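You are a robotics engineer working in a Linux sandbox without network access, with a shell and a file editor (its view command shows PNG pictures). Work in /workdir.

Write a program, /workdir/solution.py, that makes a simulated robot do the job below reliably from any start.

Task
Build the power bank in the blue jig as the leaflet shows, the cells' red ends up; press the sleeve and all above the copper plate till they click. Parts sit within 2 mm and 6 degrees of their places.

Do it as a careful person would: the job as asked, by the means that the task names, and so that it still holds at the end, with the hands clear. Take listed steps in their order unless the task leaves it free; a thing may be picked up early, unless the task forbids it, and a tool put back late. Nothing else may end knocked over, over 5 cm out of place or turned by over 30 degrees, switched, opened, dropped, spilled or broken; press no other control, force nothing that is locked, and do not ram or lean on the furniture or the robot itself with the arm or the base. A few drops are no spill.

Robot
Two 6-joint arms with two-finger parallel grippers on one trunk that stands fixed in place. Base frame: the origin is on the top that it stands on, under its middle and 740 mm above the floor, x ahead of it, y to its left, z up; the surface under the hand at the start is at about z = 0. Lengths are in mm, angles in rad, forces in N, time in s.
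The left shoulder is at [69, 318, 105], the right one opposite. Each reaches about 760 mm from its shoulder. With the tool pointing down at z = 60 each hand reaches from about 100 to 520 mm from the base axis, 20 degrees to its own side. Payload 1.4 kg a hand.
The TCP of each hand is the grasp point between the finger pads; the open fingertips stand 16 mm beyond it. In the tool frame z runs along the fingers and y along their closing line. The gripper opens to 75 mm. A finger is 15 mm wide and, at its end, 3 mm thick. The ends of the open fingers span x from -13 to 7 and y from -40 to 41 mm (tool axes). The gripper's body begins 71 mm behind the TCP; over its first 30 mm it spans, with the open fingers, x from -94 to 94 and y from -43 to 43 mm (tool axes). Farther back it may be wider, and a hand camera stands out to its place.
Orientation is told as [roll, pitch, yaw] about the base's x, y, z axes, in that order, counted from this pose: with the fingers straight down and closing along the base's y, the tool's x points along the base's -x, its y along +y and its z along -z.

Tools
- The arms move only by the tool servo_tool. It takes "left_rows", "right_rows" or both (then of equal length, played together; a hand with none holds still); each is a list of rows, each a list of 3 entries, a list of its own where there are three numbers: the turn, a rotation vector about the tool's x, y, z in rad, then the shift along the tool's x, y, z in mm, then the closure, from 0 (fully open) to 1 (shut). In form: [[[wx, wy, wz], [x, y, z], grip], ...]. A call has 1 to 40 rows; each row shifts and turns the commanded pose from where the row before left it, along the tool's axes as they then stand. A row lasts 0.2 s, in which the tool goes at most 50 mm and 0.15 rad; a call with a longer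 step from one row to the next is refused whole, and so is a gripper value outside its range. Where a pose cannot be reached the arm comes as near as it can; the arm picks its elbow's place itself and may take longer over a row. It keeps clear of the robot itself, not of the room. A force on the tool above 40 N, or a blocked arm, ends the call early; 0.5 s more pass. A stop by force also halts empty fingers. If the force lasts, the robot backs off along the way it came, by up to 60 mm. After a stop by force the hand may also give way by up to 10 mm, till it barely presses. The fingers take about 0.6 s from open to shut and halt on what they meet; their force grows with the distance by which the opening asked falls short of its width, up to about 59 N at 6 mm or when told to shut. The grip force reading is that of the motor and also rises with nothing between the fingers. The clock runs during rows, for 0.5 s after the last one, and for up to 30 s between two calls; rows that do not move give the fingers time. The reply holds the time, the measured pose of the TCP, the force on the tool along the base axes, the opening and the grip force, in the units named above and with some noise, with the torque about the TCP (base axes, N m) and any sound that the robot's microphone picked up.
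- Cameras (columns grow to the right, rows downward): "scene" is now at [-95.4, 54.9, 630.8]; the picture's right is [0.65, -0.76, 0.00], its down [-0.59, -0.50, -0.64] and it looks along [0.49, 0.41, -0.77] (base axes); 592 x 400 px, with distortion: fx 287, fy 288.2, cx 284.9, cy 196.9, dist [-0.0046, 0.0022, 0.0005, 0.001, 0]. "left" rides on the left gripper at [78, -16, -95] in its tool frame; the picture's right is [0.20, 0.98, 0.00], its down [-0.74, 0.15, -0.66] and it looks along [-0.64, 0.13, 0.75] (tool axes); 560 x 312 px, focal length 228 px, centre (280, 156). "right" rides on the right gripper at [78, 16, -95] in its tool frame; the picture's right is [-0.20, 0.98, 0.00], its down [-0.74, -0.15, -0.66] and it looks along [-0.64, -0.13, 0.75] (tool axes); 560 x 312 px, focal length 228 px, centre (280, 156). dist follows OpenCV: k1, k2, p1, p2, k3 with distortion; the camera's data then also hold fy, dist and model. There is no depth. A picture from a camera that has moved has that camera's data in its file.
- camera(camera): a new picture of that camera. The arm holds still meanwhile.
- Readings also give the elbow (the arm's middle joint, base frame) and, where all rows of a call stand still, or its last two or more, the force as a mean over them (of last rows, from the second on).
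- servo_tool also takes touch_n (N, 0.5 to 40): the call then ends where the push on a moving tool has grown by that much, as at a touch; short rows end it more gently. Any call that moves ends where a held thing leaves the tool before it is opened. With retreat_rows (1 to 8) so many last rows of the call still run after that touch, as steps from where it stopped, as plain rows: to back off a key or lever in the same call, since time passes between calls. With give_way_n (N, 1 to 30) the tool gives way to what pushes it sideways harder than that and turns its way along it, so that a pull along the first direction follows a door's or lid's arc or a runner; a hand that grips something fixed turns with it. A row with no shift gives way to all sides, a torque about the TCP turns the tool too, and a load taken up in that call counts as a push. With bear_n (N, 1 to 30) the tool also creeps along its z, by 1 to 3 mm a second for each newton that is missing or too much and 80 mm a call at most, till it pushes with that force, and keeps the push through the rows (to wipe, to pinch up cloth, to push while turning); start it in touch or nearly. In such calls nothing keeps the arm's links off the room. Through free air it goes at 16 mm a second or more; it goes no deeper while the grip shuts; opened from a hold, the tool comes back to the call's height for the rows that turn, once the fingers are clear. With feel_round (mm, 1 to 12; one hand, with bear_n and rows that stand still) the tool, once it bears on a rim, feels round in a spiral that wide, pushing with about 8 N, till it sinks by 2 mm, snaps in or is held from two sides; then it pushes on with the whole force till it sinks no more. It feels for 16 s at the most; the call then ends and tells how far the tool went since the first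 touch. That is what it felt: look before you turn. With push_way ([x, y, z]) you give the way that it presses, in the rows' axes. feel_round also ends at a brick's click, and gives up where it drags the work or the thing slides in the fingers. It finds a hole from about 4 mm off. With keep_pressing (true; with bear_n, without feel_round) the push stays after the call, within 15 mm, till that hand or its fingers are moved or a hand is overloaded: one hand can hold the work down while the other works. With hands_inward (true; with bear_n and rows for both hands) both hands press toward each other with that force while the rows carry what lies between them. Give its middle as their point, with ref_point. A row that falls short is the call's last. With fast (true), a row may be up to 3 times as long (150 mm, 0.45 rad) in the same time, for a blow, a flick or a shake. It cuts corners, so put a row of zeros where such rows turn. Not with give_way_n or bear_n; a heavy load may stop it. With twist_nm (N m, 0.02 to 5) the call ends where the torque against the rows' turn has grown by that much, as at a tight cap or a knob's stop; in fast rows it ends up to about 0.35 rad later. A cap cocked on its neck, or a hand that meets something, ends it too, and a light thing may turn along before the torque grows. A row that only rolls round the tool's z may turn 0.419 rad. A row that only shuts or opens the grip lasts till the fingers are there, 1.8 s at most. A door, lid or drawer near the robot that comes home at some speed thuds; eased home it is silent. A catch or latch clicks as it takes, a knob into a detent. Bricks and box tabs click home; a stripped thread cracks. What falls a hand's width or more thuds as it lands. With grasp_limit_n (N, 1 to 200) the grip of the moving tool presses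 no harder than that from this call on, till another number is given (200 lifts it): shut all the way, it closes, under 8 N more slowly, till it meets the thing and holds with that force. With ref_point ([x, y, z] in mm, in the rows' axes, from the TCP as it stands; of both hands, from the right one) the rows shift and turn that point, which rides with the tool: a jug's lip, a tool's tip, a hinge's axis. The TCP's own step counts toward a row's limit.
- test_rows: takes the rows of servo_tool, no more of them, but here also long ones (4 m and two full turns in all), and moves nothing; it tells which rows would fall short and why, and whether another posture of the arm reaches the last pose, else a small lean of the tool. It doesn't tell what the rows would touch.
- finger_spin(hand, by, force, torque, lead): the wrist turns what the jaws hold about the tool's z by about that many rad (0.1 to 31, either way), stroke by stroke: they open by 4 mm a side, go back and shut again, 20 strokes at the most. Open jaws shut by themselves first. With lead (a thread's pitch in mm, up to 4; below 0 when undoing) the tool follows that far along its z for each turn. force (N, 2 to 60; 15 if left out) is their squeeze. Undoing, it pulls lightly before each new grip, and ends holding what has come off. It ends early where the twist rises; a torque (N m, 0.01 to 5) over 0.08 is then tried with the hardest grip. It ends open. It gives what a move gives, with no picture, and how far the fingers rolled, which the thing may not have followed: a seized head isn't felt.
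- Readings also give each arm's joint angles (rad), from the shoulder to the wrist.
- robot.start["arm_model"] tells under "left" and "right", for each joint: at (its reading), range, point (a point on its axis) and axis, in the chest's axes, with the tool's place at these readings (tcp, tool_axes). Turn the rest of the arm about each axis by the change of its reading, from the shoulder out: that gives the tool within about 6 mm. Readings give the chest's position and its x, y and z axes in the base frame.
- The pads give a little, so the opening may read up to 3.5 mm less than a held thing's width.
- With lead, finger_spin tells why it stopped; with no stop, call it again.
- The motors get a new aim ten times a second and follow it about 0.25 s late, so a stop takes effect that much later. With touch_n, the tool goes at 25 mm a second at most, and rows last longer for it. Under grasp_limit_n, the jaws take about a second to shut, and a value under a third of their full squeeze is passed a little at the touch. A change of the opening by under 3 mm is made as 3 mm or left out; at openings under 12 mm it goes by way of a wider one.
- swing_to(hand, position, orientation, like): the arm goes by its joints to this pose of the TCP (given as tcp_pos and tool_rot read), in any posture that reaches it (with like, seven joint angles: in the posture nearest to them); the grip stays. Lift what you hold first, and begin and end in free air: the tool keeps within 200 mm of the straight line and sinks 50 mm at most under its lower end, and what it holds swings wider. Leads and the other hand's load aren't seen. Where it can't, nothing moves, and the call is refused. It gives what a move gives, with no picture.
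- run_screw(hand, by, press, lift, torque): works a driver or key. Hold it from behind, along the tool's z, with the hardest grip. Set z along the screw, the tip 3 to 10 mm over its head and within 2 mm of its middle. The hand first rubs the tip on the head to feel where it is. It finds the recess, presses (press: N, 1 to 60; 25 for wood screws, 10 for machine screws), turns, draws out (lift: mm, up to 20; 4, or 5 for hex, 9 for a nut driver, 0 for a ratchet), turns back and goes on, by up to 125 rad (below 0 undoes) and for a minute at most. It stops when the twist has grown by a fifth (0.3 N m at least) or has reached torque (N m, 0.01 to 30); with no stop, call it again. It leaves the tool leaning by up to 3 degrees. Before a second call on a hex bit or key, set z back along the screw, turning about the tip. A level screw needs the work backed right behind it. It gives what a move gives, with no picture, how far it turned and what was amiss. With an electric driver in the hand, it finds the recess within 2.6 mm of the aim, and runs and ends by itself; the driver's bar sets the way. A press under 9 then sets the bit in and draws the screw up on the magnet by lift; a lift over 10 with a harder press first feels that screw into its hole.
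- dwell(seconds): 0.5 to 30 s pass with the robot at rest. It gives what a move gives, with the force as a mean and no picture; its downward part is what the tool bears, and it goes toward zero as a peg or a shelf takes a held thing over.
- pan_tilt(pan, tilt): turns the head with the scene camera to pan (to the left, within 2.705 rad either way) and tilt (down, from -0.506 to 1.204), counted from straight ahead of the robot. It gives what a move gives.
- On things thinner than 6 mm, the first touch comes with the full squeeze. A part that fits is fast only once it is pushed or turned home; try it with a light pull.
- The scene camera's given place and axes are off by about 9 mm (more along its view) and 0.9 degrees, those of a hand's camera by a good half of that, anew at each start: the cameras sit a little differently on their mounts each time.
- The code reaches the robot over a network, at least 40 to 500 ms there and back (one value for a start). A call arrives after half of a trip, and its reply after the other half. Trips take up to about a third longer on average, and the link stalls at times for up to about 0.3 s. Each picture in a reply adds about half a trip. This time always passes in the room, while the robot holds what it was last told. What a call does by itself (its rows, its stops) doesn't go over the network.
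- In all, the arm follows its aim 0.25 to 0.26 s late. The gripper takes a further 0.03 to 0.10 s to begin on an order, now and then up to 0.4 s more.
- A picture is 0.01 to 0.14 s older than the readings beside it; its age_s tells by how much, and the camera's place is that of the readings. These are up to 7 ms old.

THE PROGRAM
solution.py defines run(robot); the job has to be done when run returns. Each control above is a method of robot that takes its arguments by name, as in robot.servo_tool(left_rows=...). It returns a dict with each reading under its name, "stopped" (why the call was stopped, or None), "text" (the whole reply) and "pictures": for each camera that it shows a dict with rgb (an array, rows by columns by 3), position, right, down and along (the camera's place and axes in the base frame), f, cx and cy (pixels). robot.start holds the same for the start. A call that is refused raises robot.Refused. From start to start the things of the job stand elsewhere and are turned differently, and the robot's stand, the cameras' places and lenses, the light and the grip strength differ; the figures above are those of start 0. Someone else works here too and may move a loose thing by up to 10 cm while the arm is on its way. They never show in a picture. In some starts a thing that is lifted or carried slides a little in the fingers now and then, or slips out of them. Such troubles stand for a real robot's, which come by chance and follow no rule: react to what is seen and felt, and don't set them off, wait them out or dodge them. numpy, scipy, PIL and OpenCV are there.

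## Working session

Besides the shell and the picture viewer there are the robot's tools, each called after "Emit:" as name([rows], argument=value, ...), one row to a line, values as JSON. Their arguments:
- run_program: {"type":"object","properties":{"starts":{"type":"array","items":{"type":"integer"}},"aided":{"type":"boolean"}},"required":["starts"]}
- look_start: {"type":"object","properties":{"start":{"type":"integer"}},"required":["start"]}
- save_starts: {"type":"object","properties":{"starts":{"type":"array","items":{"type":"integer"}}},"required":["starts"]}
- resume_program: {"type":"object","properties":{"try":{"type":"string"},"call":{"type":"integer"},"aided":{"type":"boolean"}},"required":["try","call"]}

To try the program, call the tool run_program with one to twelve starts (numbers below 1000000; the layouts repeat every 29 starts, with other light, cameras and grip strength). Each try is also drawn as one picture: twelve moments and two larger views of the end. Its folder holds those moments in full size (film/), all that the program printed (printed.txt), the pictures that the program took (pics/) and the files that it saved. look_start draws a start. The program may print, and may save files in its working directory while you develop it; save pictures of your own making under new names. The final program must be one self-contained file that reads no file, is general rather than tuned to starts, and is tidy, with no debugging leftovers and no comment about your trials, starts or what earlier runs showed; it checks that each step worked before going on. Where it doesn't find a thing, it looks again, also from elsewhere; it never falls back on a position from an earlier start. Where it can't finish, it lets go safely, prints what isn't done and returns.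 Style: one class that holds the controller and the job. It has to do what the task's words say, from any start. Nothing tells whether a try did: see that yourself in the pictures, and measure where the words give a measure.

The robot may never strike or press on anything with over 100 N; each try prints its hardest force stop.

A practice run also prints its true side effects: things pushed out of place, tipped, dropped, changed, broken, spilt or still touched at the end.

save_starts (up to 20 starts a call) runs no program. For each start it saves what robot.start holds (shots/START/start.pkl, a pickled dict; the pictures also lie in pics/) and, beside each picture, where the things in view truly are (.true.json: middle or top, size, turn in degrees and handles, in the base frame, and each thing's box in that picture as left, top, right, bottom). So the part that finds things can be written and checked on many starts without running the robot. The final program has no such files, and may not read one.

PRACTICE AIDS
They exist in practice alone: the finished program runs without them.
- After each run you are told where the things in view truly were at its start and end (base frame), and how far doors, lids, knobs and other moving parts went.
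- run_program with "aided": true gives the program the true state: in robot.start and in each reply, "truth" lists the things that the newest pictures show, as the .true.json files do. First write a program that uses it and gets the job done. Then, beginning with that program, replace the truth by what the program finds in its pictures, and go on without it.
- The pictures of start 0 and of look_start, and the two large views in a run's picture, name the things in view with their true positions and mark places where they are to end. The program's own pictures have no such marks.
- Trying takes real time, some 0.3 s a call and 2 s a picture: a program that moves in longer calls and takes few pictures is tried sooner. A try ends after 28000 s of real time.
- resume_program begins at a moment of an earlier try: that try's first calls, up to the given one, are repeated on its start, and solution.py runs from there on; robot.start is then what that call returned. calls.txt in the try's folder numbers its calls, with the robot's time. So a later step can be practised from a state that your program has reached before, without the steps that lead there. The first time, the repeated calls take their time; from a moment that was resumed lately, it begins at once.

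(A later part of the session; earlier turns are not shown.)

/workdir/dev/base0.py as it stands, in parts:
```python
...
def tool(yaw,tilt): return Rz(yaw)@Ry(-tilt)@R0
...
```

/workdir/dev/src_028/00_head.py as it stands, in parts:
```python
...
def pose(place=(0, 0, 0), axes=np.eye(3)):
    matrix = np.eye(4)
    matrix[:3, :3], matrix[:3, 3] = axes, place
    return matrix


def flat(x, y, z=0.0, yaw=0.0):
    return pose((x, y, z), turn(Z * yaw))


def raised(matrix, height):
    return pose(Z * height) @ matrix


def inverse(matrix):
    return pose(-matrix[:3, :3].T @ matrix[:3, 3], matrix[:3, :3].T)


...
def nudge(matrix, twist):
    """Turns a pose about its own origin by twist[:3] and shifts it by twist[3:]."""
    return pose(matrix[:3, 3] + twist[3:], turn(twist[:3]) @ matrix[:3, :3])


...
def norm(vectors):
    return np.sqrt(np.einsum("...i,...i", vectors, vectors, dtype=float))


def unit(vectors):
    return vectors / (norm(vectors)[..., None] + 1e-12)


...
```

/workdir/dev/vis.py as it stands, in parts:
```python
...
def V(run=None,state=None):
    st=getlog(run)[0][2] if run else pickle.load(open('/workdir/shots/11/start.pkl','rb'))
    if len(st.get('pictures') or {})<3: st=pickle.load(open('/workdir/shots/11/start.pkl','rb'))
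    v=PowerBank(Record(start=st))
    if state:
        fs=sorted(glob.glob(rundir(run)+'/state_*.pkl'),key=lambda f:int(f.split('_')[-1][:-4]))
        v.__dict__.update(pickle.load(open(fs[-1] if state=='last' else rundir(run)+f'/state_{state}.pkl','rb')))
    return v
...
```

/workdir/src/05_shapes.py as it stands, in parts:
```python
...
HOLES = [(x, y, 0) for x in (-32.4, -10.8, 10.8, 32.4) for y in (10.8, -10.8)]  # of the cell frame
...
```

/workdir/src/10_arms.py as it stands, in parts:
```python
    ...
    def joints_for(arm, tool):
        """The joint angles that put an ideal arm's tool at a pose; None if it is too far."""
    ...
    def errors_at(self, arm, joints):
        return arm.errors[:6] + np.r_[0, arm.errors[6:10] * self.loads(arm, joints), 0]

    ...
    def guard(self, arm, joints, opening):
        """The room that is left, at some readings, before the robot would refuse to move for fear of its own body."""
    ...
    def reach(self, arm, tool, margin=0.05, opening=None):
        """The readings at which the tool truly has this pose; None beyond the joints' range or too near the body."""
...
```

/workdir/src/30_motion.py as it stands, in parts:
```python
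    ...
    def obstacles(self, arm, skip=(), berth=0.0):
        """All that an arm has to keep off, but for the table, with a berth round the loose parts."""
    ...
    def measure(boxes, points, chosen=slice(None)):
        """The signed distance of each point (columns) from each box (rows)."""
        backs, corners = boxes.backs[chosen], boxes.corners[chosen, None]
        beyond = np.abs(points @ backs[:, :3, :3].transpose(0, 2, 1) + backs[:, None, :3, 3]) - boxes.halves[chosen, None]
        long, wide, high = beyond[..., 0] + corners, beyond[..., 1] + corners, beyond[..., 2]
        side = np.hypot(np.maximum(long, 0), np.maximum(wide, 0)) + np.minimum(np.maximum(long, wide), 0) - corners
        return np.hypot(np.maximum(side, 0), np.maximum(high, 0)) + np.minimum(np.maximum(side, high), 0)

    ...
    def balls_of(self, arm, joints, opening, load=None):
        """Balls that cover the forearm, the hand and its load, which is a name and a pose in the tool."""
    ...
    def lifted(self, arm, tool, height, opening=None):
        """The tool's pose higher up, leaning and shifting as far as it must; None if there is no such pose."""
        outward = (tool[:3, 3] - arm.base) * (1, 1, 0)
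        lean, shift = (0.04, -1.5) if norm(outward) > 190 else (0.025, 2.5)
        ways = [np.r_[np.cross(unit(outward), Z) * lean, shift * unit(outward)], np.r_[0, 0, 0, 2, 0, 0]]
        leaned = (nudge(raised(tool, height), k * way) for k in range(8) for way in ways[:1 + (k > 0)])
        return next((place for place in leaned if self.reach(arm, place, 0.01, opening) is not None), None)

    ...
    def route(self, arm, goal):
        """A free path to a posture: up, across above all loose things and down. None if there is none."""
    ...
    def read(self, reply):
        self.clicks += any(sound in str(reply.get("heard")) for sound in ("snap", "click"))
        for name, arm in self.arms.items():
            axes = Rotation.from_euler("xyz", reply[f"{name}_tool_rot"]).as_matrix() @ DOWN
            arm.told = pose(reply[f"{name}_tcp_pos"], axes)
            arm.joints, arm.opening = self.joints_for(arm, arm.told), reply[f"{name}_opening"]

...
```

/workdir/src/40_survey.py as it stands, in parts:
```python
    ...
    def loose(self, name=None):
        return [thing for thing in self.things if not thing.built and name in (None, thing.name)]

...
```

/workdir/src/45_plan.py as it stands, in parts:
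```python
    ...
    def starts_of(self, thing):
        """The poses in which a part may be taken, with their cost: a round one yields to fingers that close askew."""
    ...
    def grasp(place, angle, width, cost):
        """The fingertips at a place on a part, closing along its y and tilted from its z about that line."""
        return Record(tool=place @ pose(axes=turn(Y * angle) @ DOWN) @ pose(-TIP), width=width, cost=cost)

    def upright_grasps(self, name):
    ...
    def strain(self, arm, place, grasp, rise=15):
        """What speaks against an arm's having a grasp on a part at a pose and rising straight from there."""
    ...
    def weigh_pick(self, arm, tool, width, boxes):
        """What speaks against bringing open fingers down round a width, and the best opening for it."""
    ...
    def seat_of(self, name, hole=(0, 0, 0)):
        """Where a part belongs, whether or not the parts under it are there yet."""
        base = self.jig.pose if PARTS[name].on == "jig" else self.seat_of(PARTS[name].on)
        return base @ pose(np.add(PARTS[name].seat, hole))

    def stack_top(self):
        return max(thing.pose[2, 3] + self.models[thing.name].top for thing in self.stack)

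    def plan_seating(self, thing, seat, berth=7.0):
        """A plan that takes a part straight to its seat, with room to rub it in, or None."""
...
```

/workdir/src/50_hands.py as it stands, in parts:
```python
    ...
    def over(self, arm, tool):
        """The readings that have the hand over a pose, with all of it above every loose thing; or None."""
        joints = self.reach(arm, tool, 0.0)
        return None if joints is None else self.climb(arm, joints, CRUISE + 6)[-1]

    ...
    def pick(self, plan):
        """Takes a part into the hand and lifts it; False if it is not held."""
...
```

```bash
cd /workdir && cat > /tmp/t3.py <<'E'
exec(open('/workdir/dev/vis.py').read())
v=V('030_start128',391)
thing=v.loose('cell')[0];print(thing.pose[:3,3],[(t.name,t.pose[:3,3].round()) for t in v.things if norm(t.pose[:2,3]-thing.pose[:2,3])<150])
for arm in v.arms.values():
    boxes=v.obstacles(arm)
    for g in v.upright_grasps('cell'):
        out=''
        for c,p in v.starts_of(thing):
            s=v.strain(arm,p,g)
            if s==np.inf: out+='.' if v.reach(arm,p@g.tool,0.0) is None else ':';continue
            m,o=v.weigh_pick(arm,p@g.tool,g.width,boxes)
            out+='x' if m==np.inf else 'O'
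        print(arm.name,g.tool[:3,2].round(2),out)
E
python /tmp/t3.py; sed -n '/def guard(/,/def calibrate(/p' src/10_arms.py | cut -c1-170 | head -90
```

```text
[135.3  251.84   0.01] [('foot', array([ 60., 300.,   0.])), ('cell', array([135., 252.,   0.])), ('indicator', array([233., 218.,  18.])), ('indicator', array([236., 176.,  16.])), ('rack', array([261., 195.,   0.])), ('indicator', array([152., 169.,   2.]))]
left [ 0.  0. -1.] .......................:
left [ 0.14  0.   -0.99] ........................
left [-0.14  0.   -0.99] :......................x
left [ 0.28  0.   -0.96] ........................
left [-0.28  0.   -0.96] x:.....................x
left [ 0.41  0.   -0.91] ........................
left [-0.41  0.   -0.91] xx..............:.....:x
left [ 0.53  0.   -0.85] ........................
left [-0.53  0.   -0.85] xx:..................:xx
right [ 0.  0. -1.] ........................
right [ 0.14  0.   -0.99] ........................
right [-0.14  0.   -0.99] ........................
right [ 0.28  0.   -0.96] ........................
right [-0.28  0.   -0.96] ........................
right [ 0.41  0.   -0.91] ........................
right [-0.41  0.   -0.91] ........................
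right [ 0.53  0.   -0.85] ........................
right [-0.53  0.   -0.85] .....................:..
    def guard(self, arm, joints, opening):
        """The room that is left, at some readings, before the robot would refuse to move for fear of its own body."""
        points, ways, tool = self.chain(arm, joints)
        side, finger = SIDE[arm.name], GUARD_FINGER + (0, opening / 2, 0, 0)
        hand = np.vstack([GUARD_HAND * (1, -side, 1, 1), finger, finger * (1, -1, 1, 1)])
        motor = points[4] - 45 * side * ways[4]
        centres, radii = np.vstack([points[3:5], motor, carry(tool, hand[:, :3])]), np.r_[45, 35, 52, hand[:, 3]]
        along = unit(points[2] - points[1])
        inward = np.cross(ways[1], along)
        upper = np.r_[points[1] - 10 * inward - 3 * along, points[1] - 36 * inward + 200 * along, 57]
        rods = np.vstack([upper, GUARD_RODS, GUARD_PARKED * (1, side, 1, 1, side, 1, 1)])
        starts, ends, girths = np.split(rods[:, None], (3, 6), 2)
        shares = np.clip(((centres - starts) * (ends - starts)).sum(2) / norm(ends - starts) ** 2, 0, 1)
        rooms = norm(centres - starts - shares[..., None] * (ends - starts)) - radii - girths[..., 0]
        wrist_out = (points[4] - points[0]) @ np.cross(ways[1], Z)
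        return min(rooms.min(), wrist_out - 25)

    def reach(self, arm, tool, margin=0.05, opening=None):
        """The readings at which the tool truly has this pose; None beyond the joints' range or too near the body."""
        true = self.joints_for(arm, pose(-arm.errors[10:13]) @ tool)
        if true is None or (true < JOINT_LOW).any() or (true > JOINT_HIGH).any():
            return None
        joints = true - self.errors_at(arm, true - arm.errors[:6])
        within = min((joints - JOINT_LOW).min(), (JOINT_HIGH - joints).min()) > margin
        return joints if within and self.guard(arm, joints, opening or arm.opening) > 3.5 + 200 * margin else None

    @staticmethod
    def mount_of(arm):
        return nudge(arm.mount, arm.errors[13:])

    def place_view(self, view):
        """Gives a hand camera's view its pose by what is now known of the arm's errors."""
        arm = self.arms[view.camera]
        view.tool = self.tool_at(arm, view.joints)
        view.pose = view.tool @ self.mount_of(arm)

    def levers(self, arm, joints, origin):
        """The twist about an origin that each of the arm's errors gives to what its camera sees."""
        points, ways, tool = self.true_chain(arm, joints)
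        by_joint = np.c_[ways, np.cross(ways, origin - points)]
        axes, eye = tool[:3, :3].T, carry(tool, self.mount_of(arm)[:3, 3])
        return np.vstack([by_joint, by_joint[1:5] * self.loads(arm, joints)[:, None], np.eye(6)[3:],
                          np.c_[axes, np.cross(axes, origin - eye)], np.c_[np.zeros((3, 3)), axes]]).T

    def play_in(self, arm, joints, origin):
        """The covariance of what no calibration explains, as a twist about an origin."""
        levers = self.levers(arm, joints, origin)[:, :6] * JOINT_PLAY
        return levers @ levers.T + spread(0.1, 0.1, 0.3, 0.3)

    def doubt_in(self, view, thing):
        """The covariance of the twist from where a view should show a thing to where it does."""
        arm, origin = self.arms[view.camera], thing.pose[:3, 3]
        slopes, columns = self.levers(arm, view.joints, origin), arm.slot + np.arange(ERRORS)
        if thing.slot:
            slopes, columns = np.c_[slopes, -np.eye(6)[:, 2:]], np.r_[columns, thing.slot + np.arange(4)]
        own = spread(thing.wobble, 0.3, 0.3, 0.1) if thing.slot or thing.free < 1 else spread(thing.wobble, 5 + 4 * thing.wobble, 10 if thing.built else 2.5, thing.loft)
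        return slopes @ self.doubt[np.ix_(columns, columns)] @ slopes.T + self.play_in(arm, view.joints, origin) + own

    def note(self, view, thing, found):
        """Keeps a fit of a thing at rest, or with None of the fingers, for the calibration."""
        doubt = np.linalg.inv(found.weight + np.linalg.inv(spread(30, 100, 100, 100)))
        doubt += spread(max(thing.wobble, 0.2), 0.2, 0.2, 0.2) if thing else spread(0.3, 0.3, 0.3, 0.5)
        if not view.seen:
            self.sightings.append(Record(arm=self.arms[view.camera], joints=view.joints, seen=view.seen))
        view.seen.append(Record(thing=thing, local=inverse(view.pose) @ found.pose, weight=np.linalg.inv(doubt),
                                trust=1.0))

    def equations(self, sighting):
        """One picture's share of the normal equations, with the arm's play in it taken out."""
        arm = sighting.arm
        tool = self.tool_at(arm, sighting.joints)
        camera, levers = tool @ self.mount_of(arm), self.levers(arm, sighting.joints, tool[:3, 3])
        count = len(sighting.seen)
        slopes, misses = np.zeros((count, 6, 6 + ERRORS + 4 * count)), np.zeros((count, 6))
        columns = list(arm.slot + np.arange(ERRORS))
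        for index, seen in enumerate(sighting.seen):
            place, shift = camera @ seen.local, np.eye(6)
            shift[3:, :3] = np.cross(place[:3, 3] - tool[:3, 3], np.eye(3))
            if seen.thing:
                slopes[index, :, :6 + ERRORS] = np.c_[shift, shift @ levers]
                slopes[index, 2:, 6 + ERRORS + 4 * index:][:, :4] = -np.eye(4)
            else:
                slopes[index, :, ERRORS:6 + ERRORS] = shift @ levers[:, -6:]
            misses[index] = gap(place, seen.thing.pose if seen.thing else tool)
            columns += list((seen.thing.slot if seen.thing else 0) + np.arange(4))
        weights = np.array([seen.weight for seen in sighting.seen])
        weighed = slopes.transpose(0, 2, 1) @ weights * np.array([seen.trust for seen in sighting.seen])[:, None, None]
        normal, pull = (weighed @ slopes).sum(0), (weighed @ misses[..., None]).sum(0)[:, 0]
        play = np.linalg.inv(normal[:6, :6] + np.linalg.inv(self.play_in(arm, sighting.joints, tool[:3, 3])))
        for seen, rest, weight in zip(sighting.seen, misses - slopes[..., :6] @ play @ pull[:6], weights):
```

```bash
cd /workdir && cat src/30_motion.py
```

```text
    # ------------------------------------------------------------------ room

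    @staticmethod
    def boxes_of(layers):
        """A shape as boxes: pose, half sizes, corner radius. A wide hollow leaves four walls."""
        hollow = [k for k in layers if k.kind == "hole" and k.length > 60 and k.low > 0]
        solids = [k for k in layers if k.kind == "solid"]
        for hole in hollow:
            body = solids.pop(0)
            end, side = (body.length - hole.length) / 2, (body.width - hole.width) / 2
            solids += [block("", end, body.width, 0, body.high, x) for x, _ in mirrored((body.length - end) / 2, 0)]
            solids += [block("", body.length, side, 0, body.high, 0, y) for _, y in mirrored(0, (body.width - side) / 2)]
        return [(pose((k.x, k.y, (k.low + k.high) / 2)), np.array([k.length, k.width, k.high - k.low]) / 2, k.corner)
                for k in solids]

    @staticmethod
    def rod(start, end, radius):
        along = unit(end - start)
        across = unit(np.cross(along, (0.1, 0.9, 0.4)))
        place = pose((start + end) / 2, np.c_[across, np.cross(along, across), along])
        return place, np.array([radius, radius, norm(end - start) / 2 + radius]), radius

    def body_of(self, arm):
        """Boxes round an arm while it is parked."""
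        points, _, tool = self.true_chain(arm, PARK)
        return [self.rod(points[k], points[k + 1], 48) for k in (1, 2, 3)] + [
            (tool @ pose((-20, 0, -135)), np.array([75, 75, 75]), 20),
            (tool @ pose((75, 0, -100)), np.array([25, 35, 25]), 0),
            (tool @ pose((-25, 0, -25)), np.array([35, 55, 42]), 0)]

    def fixtures(self, arm):
        """Boxes for the mast, the arms' posts, the other arm, the wall and the leaflets."""
        boxes = [self.rod(rod[:3], rod[3:6], rod[6] - 3) for rod in GUARD_RODS[:2]]
        boxes += [(pose((0, 0, 8)), (55, 55, 14), 55)] + self.walls
        for other in self.arms.values():
            boxes += [(pose(other.base + Z * 22), (38, 38, 22), 38), (pose(other.base + Z * 100), (52, 52, 58), 45)]
            boxes += [] if other is arm else self.body_of(other)
        return boxes

    @staticmethod
    def boxes(boxes):
        places, halves, corners = (np.array(column, float) for column in zip(*boxes))
        return Record(backs=np.linalg.inv(places), halves=halves, corners=corners)

    def obstacles(self, arm, skip=(), berth=0.0):
        """All that an arm has to keep off, but for the table, with a berth round the loose parts."""
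        boxes = self.fixtures(arm)
        for thing in self.things:
            more = 0.0 if thing.built else berth
            boxes += [(thing.pose @ place, half + more, corner + more)
                      for place, half, corner in self.models[thing.name].boxes if thing not in skip]
        return self.boxes(boxes)

    @staticmethod
    def measure(boxes, points, chosen=slice(None)):
        """The signed distance of each point (columns) from each box (rows)."""
        backs, corners = boxes.backs[chosen], boxes.corners[chosen, None]
        beyond = np.abs(points @ backs[:, :3, :3].transpose(0, 2, 1) + backs[:, None, :3, 3]) - boxes.halves[chosen, None]
        long, wide, high = beyond[..., 0] + corners, beyond[..., 1] + corners, beyond[..., 2]
        side = np.hypot(np.maximum(long, 0), np.maximum(wide, 0)) + np.minimum(np.maximum(long, wide), 0) - corners
        return np.hypot(np.maximum(side, 0), np.maximum(high, 0)) + np.minimum(np.maximum(side, high), 0)

    def distances(self, boxes, balls):
        """How near the balls (rows of centre and radius) come to each box; 99 for those out of range."""
        coarse = balls[(balls[:, 3] > 0) | (np.arange(len(balls)) % 12 == 0)]
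        near = (self.measure(boxes, coarse[:, :3]) - coarse[:, 3]).min(1) < 70
        distances = np.full(len(near), 99.0)
        distances[near] = (self.measure(boxes, balls[:, :3], near) - balls[:, 3]).min(1)
        return distances

    @staticmethod
    def finger_points():
        """Points on one finger's skin, densest at the tip."""
        points = []
        for level in (17, 14, 10, 5, 0, -5, -11, -18, -27, -36, HEEL[1], -58, -69):
            front, back, inner, outer = (np.interp(1 - level, -FINGER[:, 0], FINGER[:, k]) for k in range(1, 5))
            back = HEEL[0] if level <= HEEL[1] else back
            count = int((front - back) / (3.5 + (17 - level) / 7)) + 2
            points += [(x, y, level) for x in np.linspace(front, back, count) for y in (inner, outer)]
        return np.array(points)

    def balls_of(self, arm, joints, opening, load=None):
        """Balls that cover the forearm, the hand and its load, which is a name and a pose in the tool."""
        points, ways, tool = self.true_chain(arm, joints)
        finger = self.skin + Y * opening / 2
        local = [finger, finger * (1, -1, 1)] + ([carry(load[1], self.models[load[0]].skin)] if load else [])
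        fine = carry(tool, np.vstack(local))
        corner = points[3] - turn(ways[2] * np.arctan2(60, 245)) @ unit(points[3] - points[2]) * 245
        links = np.vstack([points[2], np.linspace(corner, points[3], 6)])
        wrist = points[4] + np.outer((-45, 0, 45), SIDE[arm.name] * ways[4])
        return np.vstack([np.c_[links, np.full(7, 45)], np.c_[wrist, (50, 38, 38)],
                          np.c_[carry(tool, PALM[:, :3]), PALM[:, 3]], np.c_[fine, np.zeros(len(fine))]])

    def rooms(self, arm, joints, boxes, floor=0.0):
        """The clearances of an arm, with its fingers and load as they are, at other readings."""
        balls = self.balls_of(arm, joints, arm.opening, arm.held)
        allowed = 3 * (self.guard(arm, joints, arm.opening) - 3)
        return np.r_[self.distances(boxes, balls), (balls[:, 2] - balls[:, 3]).min() - floor, allowed]

    def room(self, arm, joints, boxes, floor=0.0):
        return self.rooms(arm, joints, boxes, floor).min()

    def slop(self, arm):
        """How far the fingertips may be from where the calibration puts them."""
        levers = self.levers(arm, arm.joints, self.tool_at(arm, arm.joints)[:3, 3])[3:, :13]
        return 2 * np.trace(levers @ self.doubt[arm.slot:, arm.slot:][:13, :13] @ levers.T) ** 0.5

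    def lifted(self, arm, tool, height, opening=None):
        """The tool's pose higher up, leaning and shifting as far as it must; None if there is no such pose."""
        outward = (tool[:3, 3] - arm.base) * (1, 1, 0)
        lean, shift = (0.04, -1.5) if norm(outward) > 190 else (0.025, 2.5)
        ways = [np.r_[np.cross(unit(outward), Z) * lean, shift * unit(outward)], np.r_[0, 0, 0, 2, 0, 0]]
        leaned = (nudge(raised(tool, height), k * way) for k in range(8) for way in ways[:1 + (k > 0)])
        return next((place for place in leaned if self.reach(arm, place, 0.01, opening) is not None), None)

    def lowest(self, arm, joints):
        balls = self.balls_of(arm, joints, arm.opening, arm.held)
        return (balls[:, 2] - balls[:, 3]).min()

    def climb(self, arm, joints, height):
        """Readings that raise the hand till all of it and of its load is above a height, as far as it can."""
        path, tool = [joints], self.tool_at(arm, joints)
        while (missing := height - self.lowest(arm, path[-1])) >= 1 and len(path) < 25:
            tool = self.lifted(arm, tool, min(missing, 12))
            if tool is None:
                break
            path.append(self.reach(arm, tool, 0.01))
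        return path

    @staticmethod
    def line(start, end):
        """Readings evenly spaced from one posture to another, the first left out."""
        count = int(np.abs((end - start) * (1, 1, 0.8, 0.6, 0.5, 0.5)).max() / 0.015) + 1
        return list(np.linspace(start, end, count + 1)[1:])

    def thin(self, arm, path, step):
        """As few readings of a path as keep each row under a step; the first is left out."""
        tools = [self.chain(arm, joints)[2] for joints in path]
        kept, last = [], tools[0]
        for joints, tool, following in zip(path[1:], tools[1:], tools[2:]):
            twist = gap(last, following)
            if max(norm(twist[:3]) * 320, norm(twist[3:])) > step:
                kept, last = kept + [joints], tool
        return kept + path[1:][-1:]

    def route(self, arm, goal):
        """A free path to a posture: up, across above all loose things and down. None if there is none."""
        boxes, slop = self.obstacles(arm), min(self.slop(arm), 30)
        lowest = max(CRUISE, self.stack_top() + 4) if arm.held else CRUISE

        def free(path, margins, floor=-50.0):
            return all((self.rooms(arm, joints, boxes, floor) > margins).all() for joints in path)

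        for wish, height in itertools.product((22, 8), lowest + slop + np.array([12, 45, 80])):
            ends = [self.climb(arm, joints, height) for joints in (arm.joints, goal)]
            if not all(free(end[1:], min(self.room(arm, end[0], boxes), 5) - 2) for end in ends):
                continue
            start, end, floor = ends[0][-1], ends[1][-1], CRUISE + 7 - wish
            margins = np.minimum(*(self.rooms(arm, joints, boxes, floor) - 1 for joints in (start, end)))
            for attempt in range(25):
                via = (start + end) / 2 + attempt ** 0.5 * self.chance.normal(0, 0.07, 6) * (1, 1, 1, 1, 1, 2)
                via = np.clip(via, JOINT_LOW + 0.03, JOINT_HIGH - 0.03)
                across = self.line(start, via) + self.line(via, end)
                if free(across[::-2], np.minimum(margins - np.clip(margins - 6, 0, 99) / 4, wish + slop), floor):
                    up, down = self.thin(arm, ends[0], 26), self.thin(arm, ends[1][::-1], 26)
                    return up + up[-1:] + self.thin(arm, [start] + across, 42) + [end][:len(down)] + down
        return None

    # ------------------------------------------------------------------ motion

    def read(self, reply):
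        self.clicks += any(sound in str(reply.get("heard")) for sound in ("snap", "click"))
        for name, arm in self.arms.items():
            axes = Rotation.from_euler("xyz", reply[f"{name}_tool_rot"]).as_matrix() @ DOWN
            arm.told = pose(reply[f"{name}_tcp_pos"], axes)
            arm.joints, arm.opening = self.joints_for(arm, arm.told), reply[f"{name}_opening"]

    def servo(self, arm, orders, **options):
        """Commands a series of poses; False if they were cut short.

        Rows count to 0.1 mm, so each makes up for the last one's rounding."""
        rows = []
        for order in orders:
            twist = gap(arm.order, order)
            for left in range(int(max(norm(twist[:3]) / 0.148, norm(twist[3:]) / 49)) + 1, 0, -1):
                spin, shift = gap(arm.order, order).reshape(2, 3) @ arm.order[:3, :3] / left
                rows.append([spin.round(4).tolist(), shift.round(1).tolist(), arm.grip])
                arm.order = arm.order @ pose(rows[-1][1], turn(rows[-1][0]))
        for first in range(0, len(rows), 40):
            try:
                reply = self.robot.servo_tool(**{f"{arm.name}_rows": rows[first:first + 40]}, **options)
            except self.robot.Refused:
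                self.lose_track(arm)
                return False
            self.read(reply)
            if reply["stopped"] or any("out of reach" in key for key in reply):
                self.lose_track(arm)
                return False
        return True

    @staticmethod
    def lose_track(arm):
        """Takes the readings for the commanded pose, which is no longer known."""
        arm.order, arm.goal, arm.slack, arm.tracked, arm.trust = arm.told, arm.joints, np.zeros(6), False, 1.0

    def regain_track(self, arm):
        """Makes the commanded pose known again by naming one outright; the hand must be in free air."""
        place = arm.told[:3, 3].round(1)
        angles = Rotation.from_matrix(arm.told[:3, :3] @ DOWN).as_euler("xyz").round(3)
        try:
            reply = self.robot.swing_to(hand=arm.name, position=place.tolist(), orientation=angles.tolist(),
                                        like=np.insert(arm.joints, 2, 0).tolist())
        except self.robot.Refused:
            return
        self.read(reply)
        self.lose_track(arm)
        if not reply["stopped"]:
            arm.order, arm.tracked = pose(place, Rotation.from_euler("xyz", angles).as_matrix() @ DOWN), True
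            arm.goal, arm.sag, arm.trust = self.joints_for(arm, arm.order), np.zeros(6), 0.5

    def follow(self, arm, path, free=True, **options):
        """Plays a path of readings, with commands that lead them by the joints' friction and sag.

        The sag is learnt from paths that end in free air. Returns whether it ran to its end."""
        arm.trust = 0.5 if np.abs(path[-1] - arm.goal).max() > 0.2 else max(0.2, arm.trust / (1 + arm.trust))
        orders = []
        for joints in path:
            arm.slack = np.clip(arm.slack + 2 * (joints - arm.goal), -FRICTION, FRICTION)
            arm.goal = joints
            orders.append(self.chain(arm, np.clip(joints + arm.slack + arm.sag, JOINT_LOW + 0.01, JOINT_HIGH - 0.01))[2])
        if not self.servo(arm, orders, **options):
            return False
        arm.sag = arm.sag + free * arm.trust * np.clip(arm.goal - arm.joints, -0.02, 0.02)
        return True

    def glide(self, arm, tool, step=10.0, **options):
        """Takes the tool straight to a true pose; False if that is out of reach or it is stopped."""
        start = self.tool_at(arm, arm.goal)
        twist = gap(start, tool)
        count = int(max(norm(twist[:3]) * 150, norm(twist[3:])) / step) + 1
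        path = [self.reach(arm, nudge(start, twist * k / count), 0.0) for k in range(1, count + 1)]
        return all(joints is not None for joints in path) and self.follow(arm, path, **options)

    def set_fingers(self, arm, opening, **options):
        arm.grip = float(np.clip(1 - opening / 75, 0, 1))
        return self.servo(arm, [arm.order], **options)

    def travel(self, arm, goal):
        """Takes the arm to a posture by a free path; False if there is none or it is stopped."""
        path = self.route(arm, goal)
        if path is None or not self.follow(arm, path):
            return False
        if not arm.tracked:
            self.regain_track(arm)
        return True

    def park(self, arm):
        if np.abs(arm.joints - PARK).max() > 0.05 and not (arm.studied and self.travel(arm, PARK)):
            path = self.climb(arm, arm.joints, 2 * CRUISE) if arm.studied else [arm.joints]
            self.follow(arm, self.thin(arm, path + self.line(path[-1], PARK), 42))
            self.regain_track(arm)
```

```bash
cd /workdir && cat >> /tmp/t3.py <<'E'
arm=v.arms['left'];boxes=v.obstacles(arm)
names=['mast','mast2','mastfoot']+['wall']*len(v.walls)+['lpost','lpost2','rpost','rpost2']+['other']*6
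names+=[t.name for t in v.things for b in v.models[t.name].boxes]
print(len(names),len(boxes.halves),[(t.name,round(t.proof,2)) for t in v.things if t.name=='indicator'])
for g in v.upright_grasps('cell')+[v.grasp(flat(0,0,53+6*abs(np.sin(a))),a,18.3,0) for a in np.radians([-40,-46])]:
    for k,(c,p) in enumerate(v.starts_of(thing)):
        tool=p@g.tool
        if v.strain(arm,p,g)<np.inf:
            out=[];t=tool
            for step in np.diff((2.5,10,25,55,85),prepend=0):
                t=v.lifted(arm,t,step,29)
                if t is None: out.append('nolift');break
                j=v.reach(arm,t,0.0,29);balls=v.balls_of(arm,j,29);D=v.measure(boxes,balls[:,:3])-balls[:,3]
                i,b=np.unravel_index(D.argmin(),D.shape);out.append('%s/%d %.0f g%.0f'%(names[i],b,D.min(),v.guard(arm,j,29)))
            print(g.tool[:3,2].round(2),k,v.reach(arm,tool,0).round(2),out)
E
python /tmp/t3.py | tail -32
```

```text
[135.3  251.84   0.01] [('foot', array([ 60., 300.,   0.])), ('cell', array([135., 252.,   0.])), ('indicator', array([233., 218.,  18.])), ('indicator', array([236., 176.,  16.])), ('rack', array([261., 195.,   0.])), ('indicator', array([152., 169.,   2.]))]
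left [ 0.  0. -1.] .......................:
left [ 0.14  0.   -0.99] ........................
left [-0.14  0.   -0.99] :......................x
left [ 0.28  0.   -0.96] ........................
left [-0.28  0.   -0.96] x:.....................x
left [ 0.41  0.   -0.91] ........................
left [-0.41  0.   -0.91] xx..............:.....:x
left [ 0.53  0.   -0.85] ........................
left [-0.53  0.   -0.85] xx:..................:xx
right [ 0.  0. -1.] ........................
right [ 0.14  0.   -0.99] ........................
right [-0.14  0.   -0.99] ........................
right [ 0.28  0.   -0.96] ........................
right [-0.28  0.   -0.96] ........................
right [ 0.41  0.   -0.91] ........................
right [-0.41  0.   -0.91] ........................
right [ 0.53  0.   -0.85] ........................
right [-0.53  0.   -0.85] .....................:..
79 79 [('indicator', np.float64(0.39)), ('indicator', np.float64(0.02)), ('indicator', np.float64(0.38)), ('indicator', np.float64(0.6)), ('indicator', 1.0)]
[-0.14  0.   -0.99] 23 [ 0.39 -0.44  2.42  1.27  1.54  0.3 ] ['lpost2/23 1 g14', 'cell/208 6 g15', 'cell/212 15 g12', 'lpost2/29 23 g12', 'nolift']
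[-0.28  0.   -0.96] 0 [ 0.21 -0.32  2.4   1.3   1.48  0.37] ['cell/32 6 g14', 'cell/32 6 g14', 'cell/36 15 g9', 'lpost2/29 28 g17', 'nolift']
[-0.28  0.   -0.96] 23 [ 0.35 -0.29  2.37  1.29  1.52  0.25] ['cell/32 6 g16', 'cell/32 6 g18', 'cell/36 15 g13', 'lpost2/29 32 g21', 'nolift']
[-0.41  0.   -0.91] 0 [ 0.16 -0.17  2.36  1.32  1.45  0.31] ['cell/32 6 g19', 'cell/32 6 g15', 'cell/36 15 g10', 'lpost2/29 37 g25', 'nolift']
[-0.41  0.   -0.91] 1 [ 0.01 -0.22  2.39  1.32  1.41  0.41] ['cell/32 6 g11', 'cell/32 6 g11', 'cell/36 15 g7', 'lpost2/137 33 g22', 'nolift']
[-0.41  0.   -0.91] 23 [ 0.32 -0.13  2.33  1.33  1.5   0.22] ['cell/32 6 g19', 'cell/32 6 g19', 'cell/36 15 g14', 'lpost2/29 41 g30', 'nolift']
[-0.53  0.   -0.85] 0 [ 0.13 -0.02  2.31  1.35  1.43  0.27] ['cell/32 6 g20', 'cell/32 6 g16', 'cell/36 15 g11', 'nolift']
[-0.53  0.   -0.85] 1 [-0.04 -0.07  2.36  1.34  1.38  0.34] ['cell/32 6 g16', 'cell/32 6 g13', 'cell/36 15 g7', 'nolift']
[-0.53  0.   -0.85] 22 [0.46 0.04 2.26 1.37 1.53 0.1 ] ['cell/32 6 g15', 'cell/32 6 g17', 'cell/36 15 g20', 'nolift']
[-0.53  0.   -0.85] 23 [0.3  0.02 2.28 1.36 1.48 0.18] ['cell/32 6 g22', 'cell/32 6 g20', 'cell/36 15 g15', 'nolift']
```

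```bash
cd /workdir && cat > /tmp/t4.py <<'E'
exec(open('/workdir/dev/vis.py').read())
v=V('030_start128',391)
thing=v.loose('cell')[0];arm=v.arms['left']
g=v.upright_grasps('cell')[3];p=v.starts_of(thing)[0][1];t=p@g.tool
for step in np.diff((2.5,10,25,55),prepend=0):
    t=v.lifted(arm,t,step,29);print(t[:3,3].round(),t[:3,2].round(2),v.reach(arm,t,0,29).round(2))
out=unit((t[:3,3]-arm.base)*(1,1,0))
for lean in (-.2,-.1,0,.1,.2,.3):
    s=''
    for sh in (0,10,20,30,45,60):
        q=nudge(raised(t,30),np.r_[np.cross(out,Z)*lean,sh*out]);j=v.joints_for(arm,pose(-arm.errors[10:13])@q)
        j=j-v.errors_at(arm,j-arm.errors[:6]);s+=' | j4 %.2f g%.0f'%(j[3],v.guard(arm,j,29))
    print(lean,s)
E
python /tmp/t4.py
```

```text
Traceback (most recent call last):
  File "/tmp/t4.py", line 6, in <module>
    t=v.lifted(arm,t,step,29);print(t[:3,3].round(),t[:3,2].round(2),v.reach(arm,t,0,29).round(2))
                                    ~^^^^^^
TypeError: 'NoneType' object is not subscriptable
```

```bash
cd /workdir && sed -i "s/g=v.upright_grasps('cell')\[3\]/g=v.upright_grasps('cell')[4]/" /tmp/t4.py && python /tmp/t4.py
```

```text
[141. 253.  73.] [-0.27 -0.05 -0.96] [ 0.21 -0.32  2.39  1.31  1.48  0.37]
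[141. 253.  81.] [-0.27 -0.05 -0.96] [ 0.21 -0.33  2.36  1.34  1.48  0.37]
[141. 253.  96.] [-0.27 -0.05 -0.96] [ 0.21 -0.34  2.31  1.4   1.48  0.37]
[147. 249. 126.] [-0.21 -0.08 -0.97] [ 0.2  -0.39  2.2   1.49  1.46  0.36]
-0.2  | j4 1.68 g25 | j4 1.67 g34 | j4 1.66 g43 | j4 1.65 g52 | j4 1.65 g66 | j4 1.64 g79
-0.1  | j4 1.64 g27 | j4 1.63 g35 | j4 1.62 g45 | j4 1.61 g54 | j4 1.60 g68 | j4 1.59 g82
0  | j4 1.61 g28 | j4 1.59 g37 | j4 1.58 g46 | j4 1.57 g55 | j4 1.55 g69 | j4 1.54 g83
0.1  | j4 1.58 g29 | j4 1.56 g37 | j4 1.54 g46 | j4 1.52 g56 | j4 1.50 g70 | j4 1.48 g84
0.2  | j4 1.55 g29 | j4 1.52 g38 | j4 1.50 g47 | j4 1.48 g57 | j4 1.45 g71 | j4 1.43 g85
0.3  | j4 1.52 g30 | j4 1.49 g39 | j4 1.46 g48 | j4 1.44 g58 | j4 1.40 g72 | j4 1.37 g81
```

```bash
cd /workdir && grep -n "NOWAY" -B3 runs/030_start{122,123,142,148}/log.txt | grep -v "^--" | cut -d/ -f2- | cut -c10-150 | grep -v "sight\|guess" | head -40; cat > /tmp/t5.py <<'E'
exec(open('/workdir/dev/vis.py').read())
v=V('030_start128',303)
seat=v.seat_of('cell',HOLES[4])
thing=min(v.loose('cell'),key=lambda t:norm(t.pose[:2,3]-(349,232)))
plan=v.plan_seating(thing,seat);arm=plan.arm;print(arm.name,plan.cost)
arm.held='cell',inverse(plan.grasp.tool);arm.opening=17
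tool=plan.put.place@plan.grasp.tool
for h in (70,80,84,88,92,96): print(h,v.reach(arm,raised(tool,h),0.0))
print(v.stack_top()+18-seat[2,3])
arm.joints=v.over(arm,plan.pick.place@plan.grasp.tool)
j=v.over(arm,raised(tool,88));print(j, j is not None and v.route(arm,j) is not None)
E
python /tmp/t5.py
```

```text
122/log.txt-833-  land [-0.88  0.43  1.28]
122/log.txt-834-  land [-0.49 -0.36  0.78]
122/log.txt-835-   #287 l n=1 {'grasp_limit_n': 55} pos [379.7, 466.8, 70.4] F [-0.3, 0.6, 0.7] op 16.8  
122/log.txt:836:  NOWAY
123/log.txt-680-  end cell 0.71 65 0.44
123/log.txt-681-  land [ 0.94  0.48 -0.48]
123/log.txt-682-   #286 l n=1 {'grasp_limit_n': 55} pos [244.4, 242.4, 71.4] F [1.9, 0.2, 0.5] op 16.8  
123/log.txt:683:  NOWAY
123/log.txt-693-  end cell 0.71 65 0.49
123/log.txt-694-  land [0.15 0.67 0.4 ]
123/log.txt-695-   #300 l n=1 {'grasp_limit_n': 55} pos [240.8, 243.9, 71.6] F [-0.9, 0.1, 0.7] op 17.0  
123/log.txt:696:  NOWAY
142/log.txt-1164-  grounded 6.22 [ 0.    0.   -1.36  0.71  1.18  3.47]
142/log.txt-1165-  land [0.78 1.09 0.7 ]
142/log.txt-1166-   #552 r n=1 {'grasp_limit_n': 55} pos [134.4, -348.6, 23.0] F [-0.8, 0.4, 1.6] op 11.5  
142/log.txt:1167:  NOWAY
142/log.txt-1182-  grounded 7.72 [ 0.    0.    0.34 -0.2  -0.    3.35]
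142/log.txt-1183-  land [-0.05 -0.11  0.65]
142/log.txt-1184-   #571 r n=1 {'grasp_limit_n': 55} pos [137.4, -347.1, 23.2] F [1.7, 0.5, 2.2] op 11.5  
142/log.txt:1185:  NOWAY
148/log.txt-531-== MARK 109 built spring plate cpu 65 wall 410 rss 295
148/log.txt-532-PLAN cell frame right 12.68 [ -8.57 149.38   0.4 ] [ 0.41  0.   -0.91] 62.3
148/log.txt-533-   #111 r n=36 {} pos [-10.5, 159.1, 153.4] F [-4.9, 12.4, 6.0] op 62.1  {'right hand out of reach, approached as far as the 
148/log.txt:534:  NOWAY
148/log.txt-613-  end cell 0.85 65 0.72
148/log.txt-614-  land [-0.22 -0.6   0.52]
148/log.txt-615-   #162 r n=1 {'grasp_limit_n': 55} pos [85.6, 10.2, 71.4] F [0.5, 1.6, -0.1] op 16.7  
148/log.txt:616:  NOWAY
148/log.txt-636-  land [0.51 0.03 1.45]
148/log.txt-637-  land [ 0.03 -0.56  1.17]
148/log.txt-638-   #177 r n=1 {'grasp_limit_n': 55} pos [84.3, 11.0, 71.7] F [1.1, -2.0, 0.0] op 16.7  
148/log.txt:639:  NOWAY
148/log.txt-657-  end cell 0.78 65 0.71
148/log.txt-658-  land [-0.96 -0.1   0.25]
148/log.txt-659-   #191 r n=1 {'grasp_limit_n': 55} pos [80.6, 12.5, 74.4] F [1.5, 1.5, 2.7] op 16.7  
148/log.txt:660:  NOWAY
left 7.94833004125581
70 [ 1.02  0.4   1.18  1.43  1.49 -0.8 ]
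80 [ 1.02  0.41  1.12  1.47  1.49 -0.8 ]
84 [ 1.02  0.41  1.1   1.49  1.49 -0.8 ]
88 None
92 None
96 None
88.0
None False
```

```bash
cd /workdir && grep -v "sight\|guess" runs/030_start135/log.txt | sed -n '/built copper plate/,/built torch/p' | grep -v "rub\|PIC" | cut -c1-175 | head -90; cat tools/stops.py | head -30
```

```text
== MARK 413 built copper plate cpu 88 wall 1238 rss 314
PLAN board left 9.85 [426.67 -44.33  15.56] [ 0.14  0.   -0.99] 57
  spot board 0.67 0.98 [-0.1  -0.02 -0.11 -0.86 -1.13  0.77]
  MISSED board 57.0
PLAN board right 12.26 [426.68 -44.41  15.55] [-0.28  0.   -0.96] 57
  spot board 0.68 1.0 [ 0.02  0.06  0.11 -0.84  0.67  0.12]
  spot board 0.62 1.0 [-0.08  0.16  0.07 -1.6  -0.13 -0.64]
  land [-0.64 -0.44 -0.09]
   #427 r n=1 {'grasp_limit_n': 55} pos [423.1, -13.8, 47.7] F [1.8, 0.4, 1.1] op 38.8  
  load board 0.71 518 [ 0.01  0.21 -0.21  0.3   0.06  0.06] wide 0.71 518 [ 0.    0.23 -0.2   0.34  0.07  0.01]
  stack 0.55 649 [ 0.14 -0.01  0.22  0.77  0.38  0.62] 0.54 557 [ 0.24 -0.17  0.01  0.06]
  load board 0.7 517 [ 0.03  0.18 -0.21  0.33  0.08  0.  ] wide 0.7 516 [ 0.03  0.22 -0.2   0.41  0.09 -0.09]
  stack 0.48 633 [ 0.18  0.09  0.29  1.5  -0.39  0.62] 0.49 533 [ 0.11 -0.07  0.02  0.06]
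== MARK 432 aimed board cpu 91 wall 1278 rss 315
    touch [-0.16  0.35 -1.61 -0.88]
  down 0.0 1.2
    press 7 [ 2.24 -0.07 -1.6 ] [0.4, 2.3, 8.2] 0
    press 13 [ 2.05 -0.81 -3.38] [-2.8, -3.3, 11.2] 0
    press 19 [ 0.33 -1.69 -5.05] [-4.5, -6.9, 14.6] 0
    press 24 [-1.16 -2.2  -7.64] [-1.5, -0.4, 22.0] 0
    press 28 [ -2.57  -2.84 -11.64] [-1.5, -1.8, 24.3] 0
    press 31 [ -4.51  -2.03 -15.2 ] [-0.9, -2.2, 28.1] 0
    press 33 [ -5.    -1.19 -16.18] [-1.5, -4.2, 30.6] 0
   #446 r n=3 {} pos [245.5, 153.7, 128.8] F [2.5, 0.6, 3.7] op 38.6 stopped in row 3 (right hand): the arm was blocked; the commanded pose is now the measured one 
    press 33 [ 1.15  4.57 -2.07] [2.5, 0.6, 3.7] 0
  AGAIN board
  load board 0.63 508 [ 1.07  0.38 -0.61 -0.28 -0.03 -1.35] wide 0.64 506 [ 0.96  0.64 -0.41  0.7   0.2  -2.59]
  stack 0.36 692 [ 0.27  0.08  0.32 -1.31  0.74  0.08] 0.35 585 [ 0.24 -0.14  0.09  0.04]
== MARK 450 aimed board cpu 92 wall 1387 rss 315
    touch [ 0.37 -2.46  0.34 -1.74]
  down 0.0 -0.72
    press 7 [-3.86  0.91 -1.15] [1.4, 2.8, 12.5] 0
   #455 r n=3 {} pos [235.6, 149.3, 121.1] F [1.3, 1.6, 16.5] op 38.6  {'heard': 'snap'}
    press 13 [-6.51  1.04 -2.98] [1.3, 1.6, 16.5] 1
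  stack 0.42 881 [ 0.1  -0.09  0.39  0.74 -0.02 -0.33] 0.4 752 [ 0.21 -0.04  0.01 -0.03]
  check 0.64 0.6 541 [ 0.26  0.3  -0.22 -0.42 -0.78 -0.19] 0.65
== MARK 460 built board cpu 92 wall 1441 rss 315
SHIFT button [ 188.13 -146.7     6.87] ('right', np.float64(10.956806411778867), array([150.  , 106.97,   1.42]), np.float64(0.9563047559630354), array([ 0.89,  0.  , -0.45]))
  stands [(0.84, 1.0), (0.54, 1.0), (0.46, 1.0), (0.47, 1.0), (0.63, -0.0), (0.59, 1.0), (0.59, 1.0), (0.54, 1.0), (0.69, 0.0)]
  spot button 0.87 1.0 [ 0.61 -2.52 -0.01 -0.83  1.73 -0.19]
  spot button 0.81 1.0 [ 0.85 -3.61 -0.64 -1.82  2.72 -0.73]
  ground 8.72 1.5 6.82
  grounded -1.51 [ 0.   -0.   -0.17  0.74 -0.32 -5.32]
  land [-1.28  0.46  0.32]
   #474 r n=1 {'grasp_limit_n': 55} pos [192.0, -111.8, 7.3] F [-2.0, -1.3, 0.9] op 8.4  
  load button 0.8 26 [-0.02 -0.2   0.03  0.04 -0.08  0.14] wide 0.79 26 [-0.02 -0.21  0.02 -0.15 -0.12  0.4 ]
  put 0.41
   #481 r n=1 {} pos [120.4, 141.0, 61.5] F [0.2, 0.0, 0.5] op 26.5 stopped in row 1 (right hand): the arm was blocked; the commanded pose is now the measured one 
PLAN button left 4.94 [149.81 105.74   0.  ] [ 0.  0. -1.] 27
  stands [(0.89, 1.0), (0.88, 1.0), (0.89, 1.0), (0.49, 0.2), (0.44, -0.0), (0.9, 1.0), (0.89, 1.0), (0.3, 0.0), (0.28, 0.0)]
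  spot button 0.89 1.0 [ -0.55   1.   -20.03  -0.28  -0.41  -1.26]
  spot button 0.9 1.0 [-2.77 -0.53 11.12 -0.39 -0.97 -0.59]
  ground 4.82 2.04 -0.18
  grounded 2.03 [ 0.    0.   11.12 -0.1   0.98  2.21]
  land [ 0.93 -1.7   0.16]
  land [ 0.84 -1.5  -0.24]
  land [ 0.45 -1.29 -0.24]
   #499 l n=1 {'grasp_limit_n': 55} pos [142.7, 98.9, 22.0] F [-1.7, 0.8, 0.9] op 8.5  
  load button 0.79 19 [ 0.06 -0.49 -0.01  1.16 -0.19  0.7 ] wide 0.76 19 [ 0.14 -0.29 -0.01 -0.16  0.07  2.58]
  stack 0.46 1316 [ 0.11 -0.06  0.38 -0.44  0.26 -0.15] 0.43 1163 [ 0.34  0.1  -0.02 -0.04]
  load button 0.81 20 [-0.02 -0.33 -0.02  1.37 -0.23  0.54] wide 0.8 19 [-0.02 -0.29 -0.01  0.36  0.02  2.02]
  stack 0.43 1323 [ 0.08 -0.07  0.31 -0.37 -0.47 -0.05] 0.42 1155 [ 0.4   0.17 -0.06 -0.07]
== MARK 504 aimed button cpu 101 wall 1545 rss 316
    touch [ 0.2   0.45 -0.18 -1.23]
  down 0.0 1.51
    press 7 [-0.78 -0.09 -1.37] [-0.4, 1.0, 6.2] 0
   #512 l n=3 {} pos [246.8, 88.9, 113.0] F [0.8, 0.1, 12.8] op 8.5  {'heard': 'snap'}
    press 13 [-0.86 -0.79 -2.86] [0.8, 0.1, 12.8] 1
  stack 0.51 1321 [ 0.15  0.03  0.2  -0.81  0.67  0.19] 0.47 1152 [ 0.16 -0.01  0.02  0.06]
  check 0.85 0.85 42 [-1.51 -1.33 -0.03 -0.25  0.19  0.92] 0.85
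== MARK 517 built button cpu 101 wall 1623 rss 317
SHIFT torch [ 396.61 -177.35    6.19] ('right', np.float64(27.20928563289917), array([150.  , 107.21,   1.9 ]), np.float64(0.9563047559630354), array([ 0.85,  0.  , -0.53]))
  stands [(0.59, 1.0), (0.52, 1.0), (0.55, 1.0), (0.56, 1.0), (0.42, 0.0), (0.55, 1.0), (0.56, 1.0), (0.41, 0.0), (0.26, 0.0)]
  end torch 0.68 12.0 0.5
  spot torch 0.79 1.0 [-2.55  0.94  0.88 -0.52 -0.11 -0.1 ]
  spot torch 0.77 0.92 [-4.    1.76  0.94 -0.71  0.54 -0.51]
  ground 2.61 2.64 0.56
  grounded 4.03 [ 0.   -0.    1.55  0.03  0.08  2.08]
  land [-0.24  1.06 -0.1 ]
   #531 r n=1 {'grasp_limit_n': 55} pos [393.6, -181.8, 19.3] F [-1.5, 1.1, 0.6] op 11.5  
  load torch 0.54 34 [ 0.27 -0.54 -0.43  0.72 -0.36  0.67] wide 0.54 34 [ 0.24 -0.44 -0.4  -0.57 -0.4   2.36]
  put 1.69
   #538 r n=1 {} pos [120.4, 146.2, 60.3] F [0.5, -0.2, -0.4] op 28.6 stopped in row 1 (right hand): the arm was blocked; the commanded pose is now the measured one 
PLAN torch left 5.54 [150.06 107.31   0.  ] [ 0.  0. -1.] 24
  stands [(0.71, 1.0), (0.71, 1.0), (0.72, 1.0), (0.21, 0.1), (0.35, 1.0), (0.73, 1.0), (0.72, 1.0), (0.22, 1.0), (0.18, 0.0)]
  end torch 0.94 12.0 0.66
  spot torch 0.8 1.0 [-16.47  -9.87   3.52   4.97  -7.49  -4.78]
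  spot torch 0.67 1.0 [ 1.68  0.67 14.55  2.81 -3.39 -1.55]
  ground 3.5 2.03 -1.0
  grounded 4.47 [ 0.    0.    9.77 -0.57  0.67  3.03]
"""stops.py RUN...: refusals, blocks and leanings with the model's clearances"""
exec(open('/workdir/dev/vis.py').read())
import re
for run in sys.argv[1:]:
    v=V(run,'last');L=getlog(run);c0=int(re.search(r'CALL0=(\d+)',open(rundir(run)+'/log.txt').read()[:200]).group(1))
    for i,(n,kw,r) in enumerate(L):
        if 'left_tcp_pos' not in r or n not in('servo_tool','swing_to'): continue
        odd=[k+' '+str(x) for k,x in r.items() if 'out of reach' in k or 'leant' in k]+([r['stopped']] if r['stopped'] else [])
        if not odd: continue
        h=kw.get('hand') or ('left' if 'left_rows' in kw else 'right');arm=v.arms[h];v.read(r);o=[a for a in v.arms.values() if a is not arm][0]
        B=v.boxes(v.fixtures(arm));b=v.balls_of(arm,arm.joints,arm.opening);D=v.measure(B,b[:,:3])-b[:,3];k=np.unravel_index(D.argmin(),D.shape)
        print(run[-2:],i+c0,h[0],arm.joints.round(2),'g%.0f'%v.guard(arm,arm.joints,arm.opening),'d%.0f box%d/%d ball%d'%(D.min(),k[0],len(B.corners),k[1]),'other off %.2f'%np.abs(o.joints-PARK).max(),re.sub(r'.*would meet|; the comm.*|.*hand\):','',' '.join(odd))[:70],'LEANT' if 'leant' in str(odd) else '')
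```

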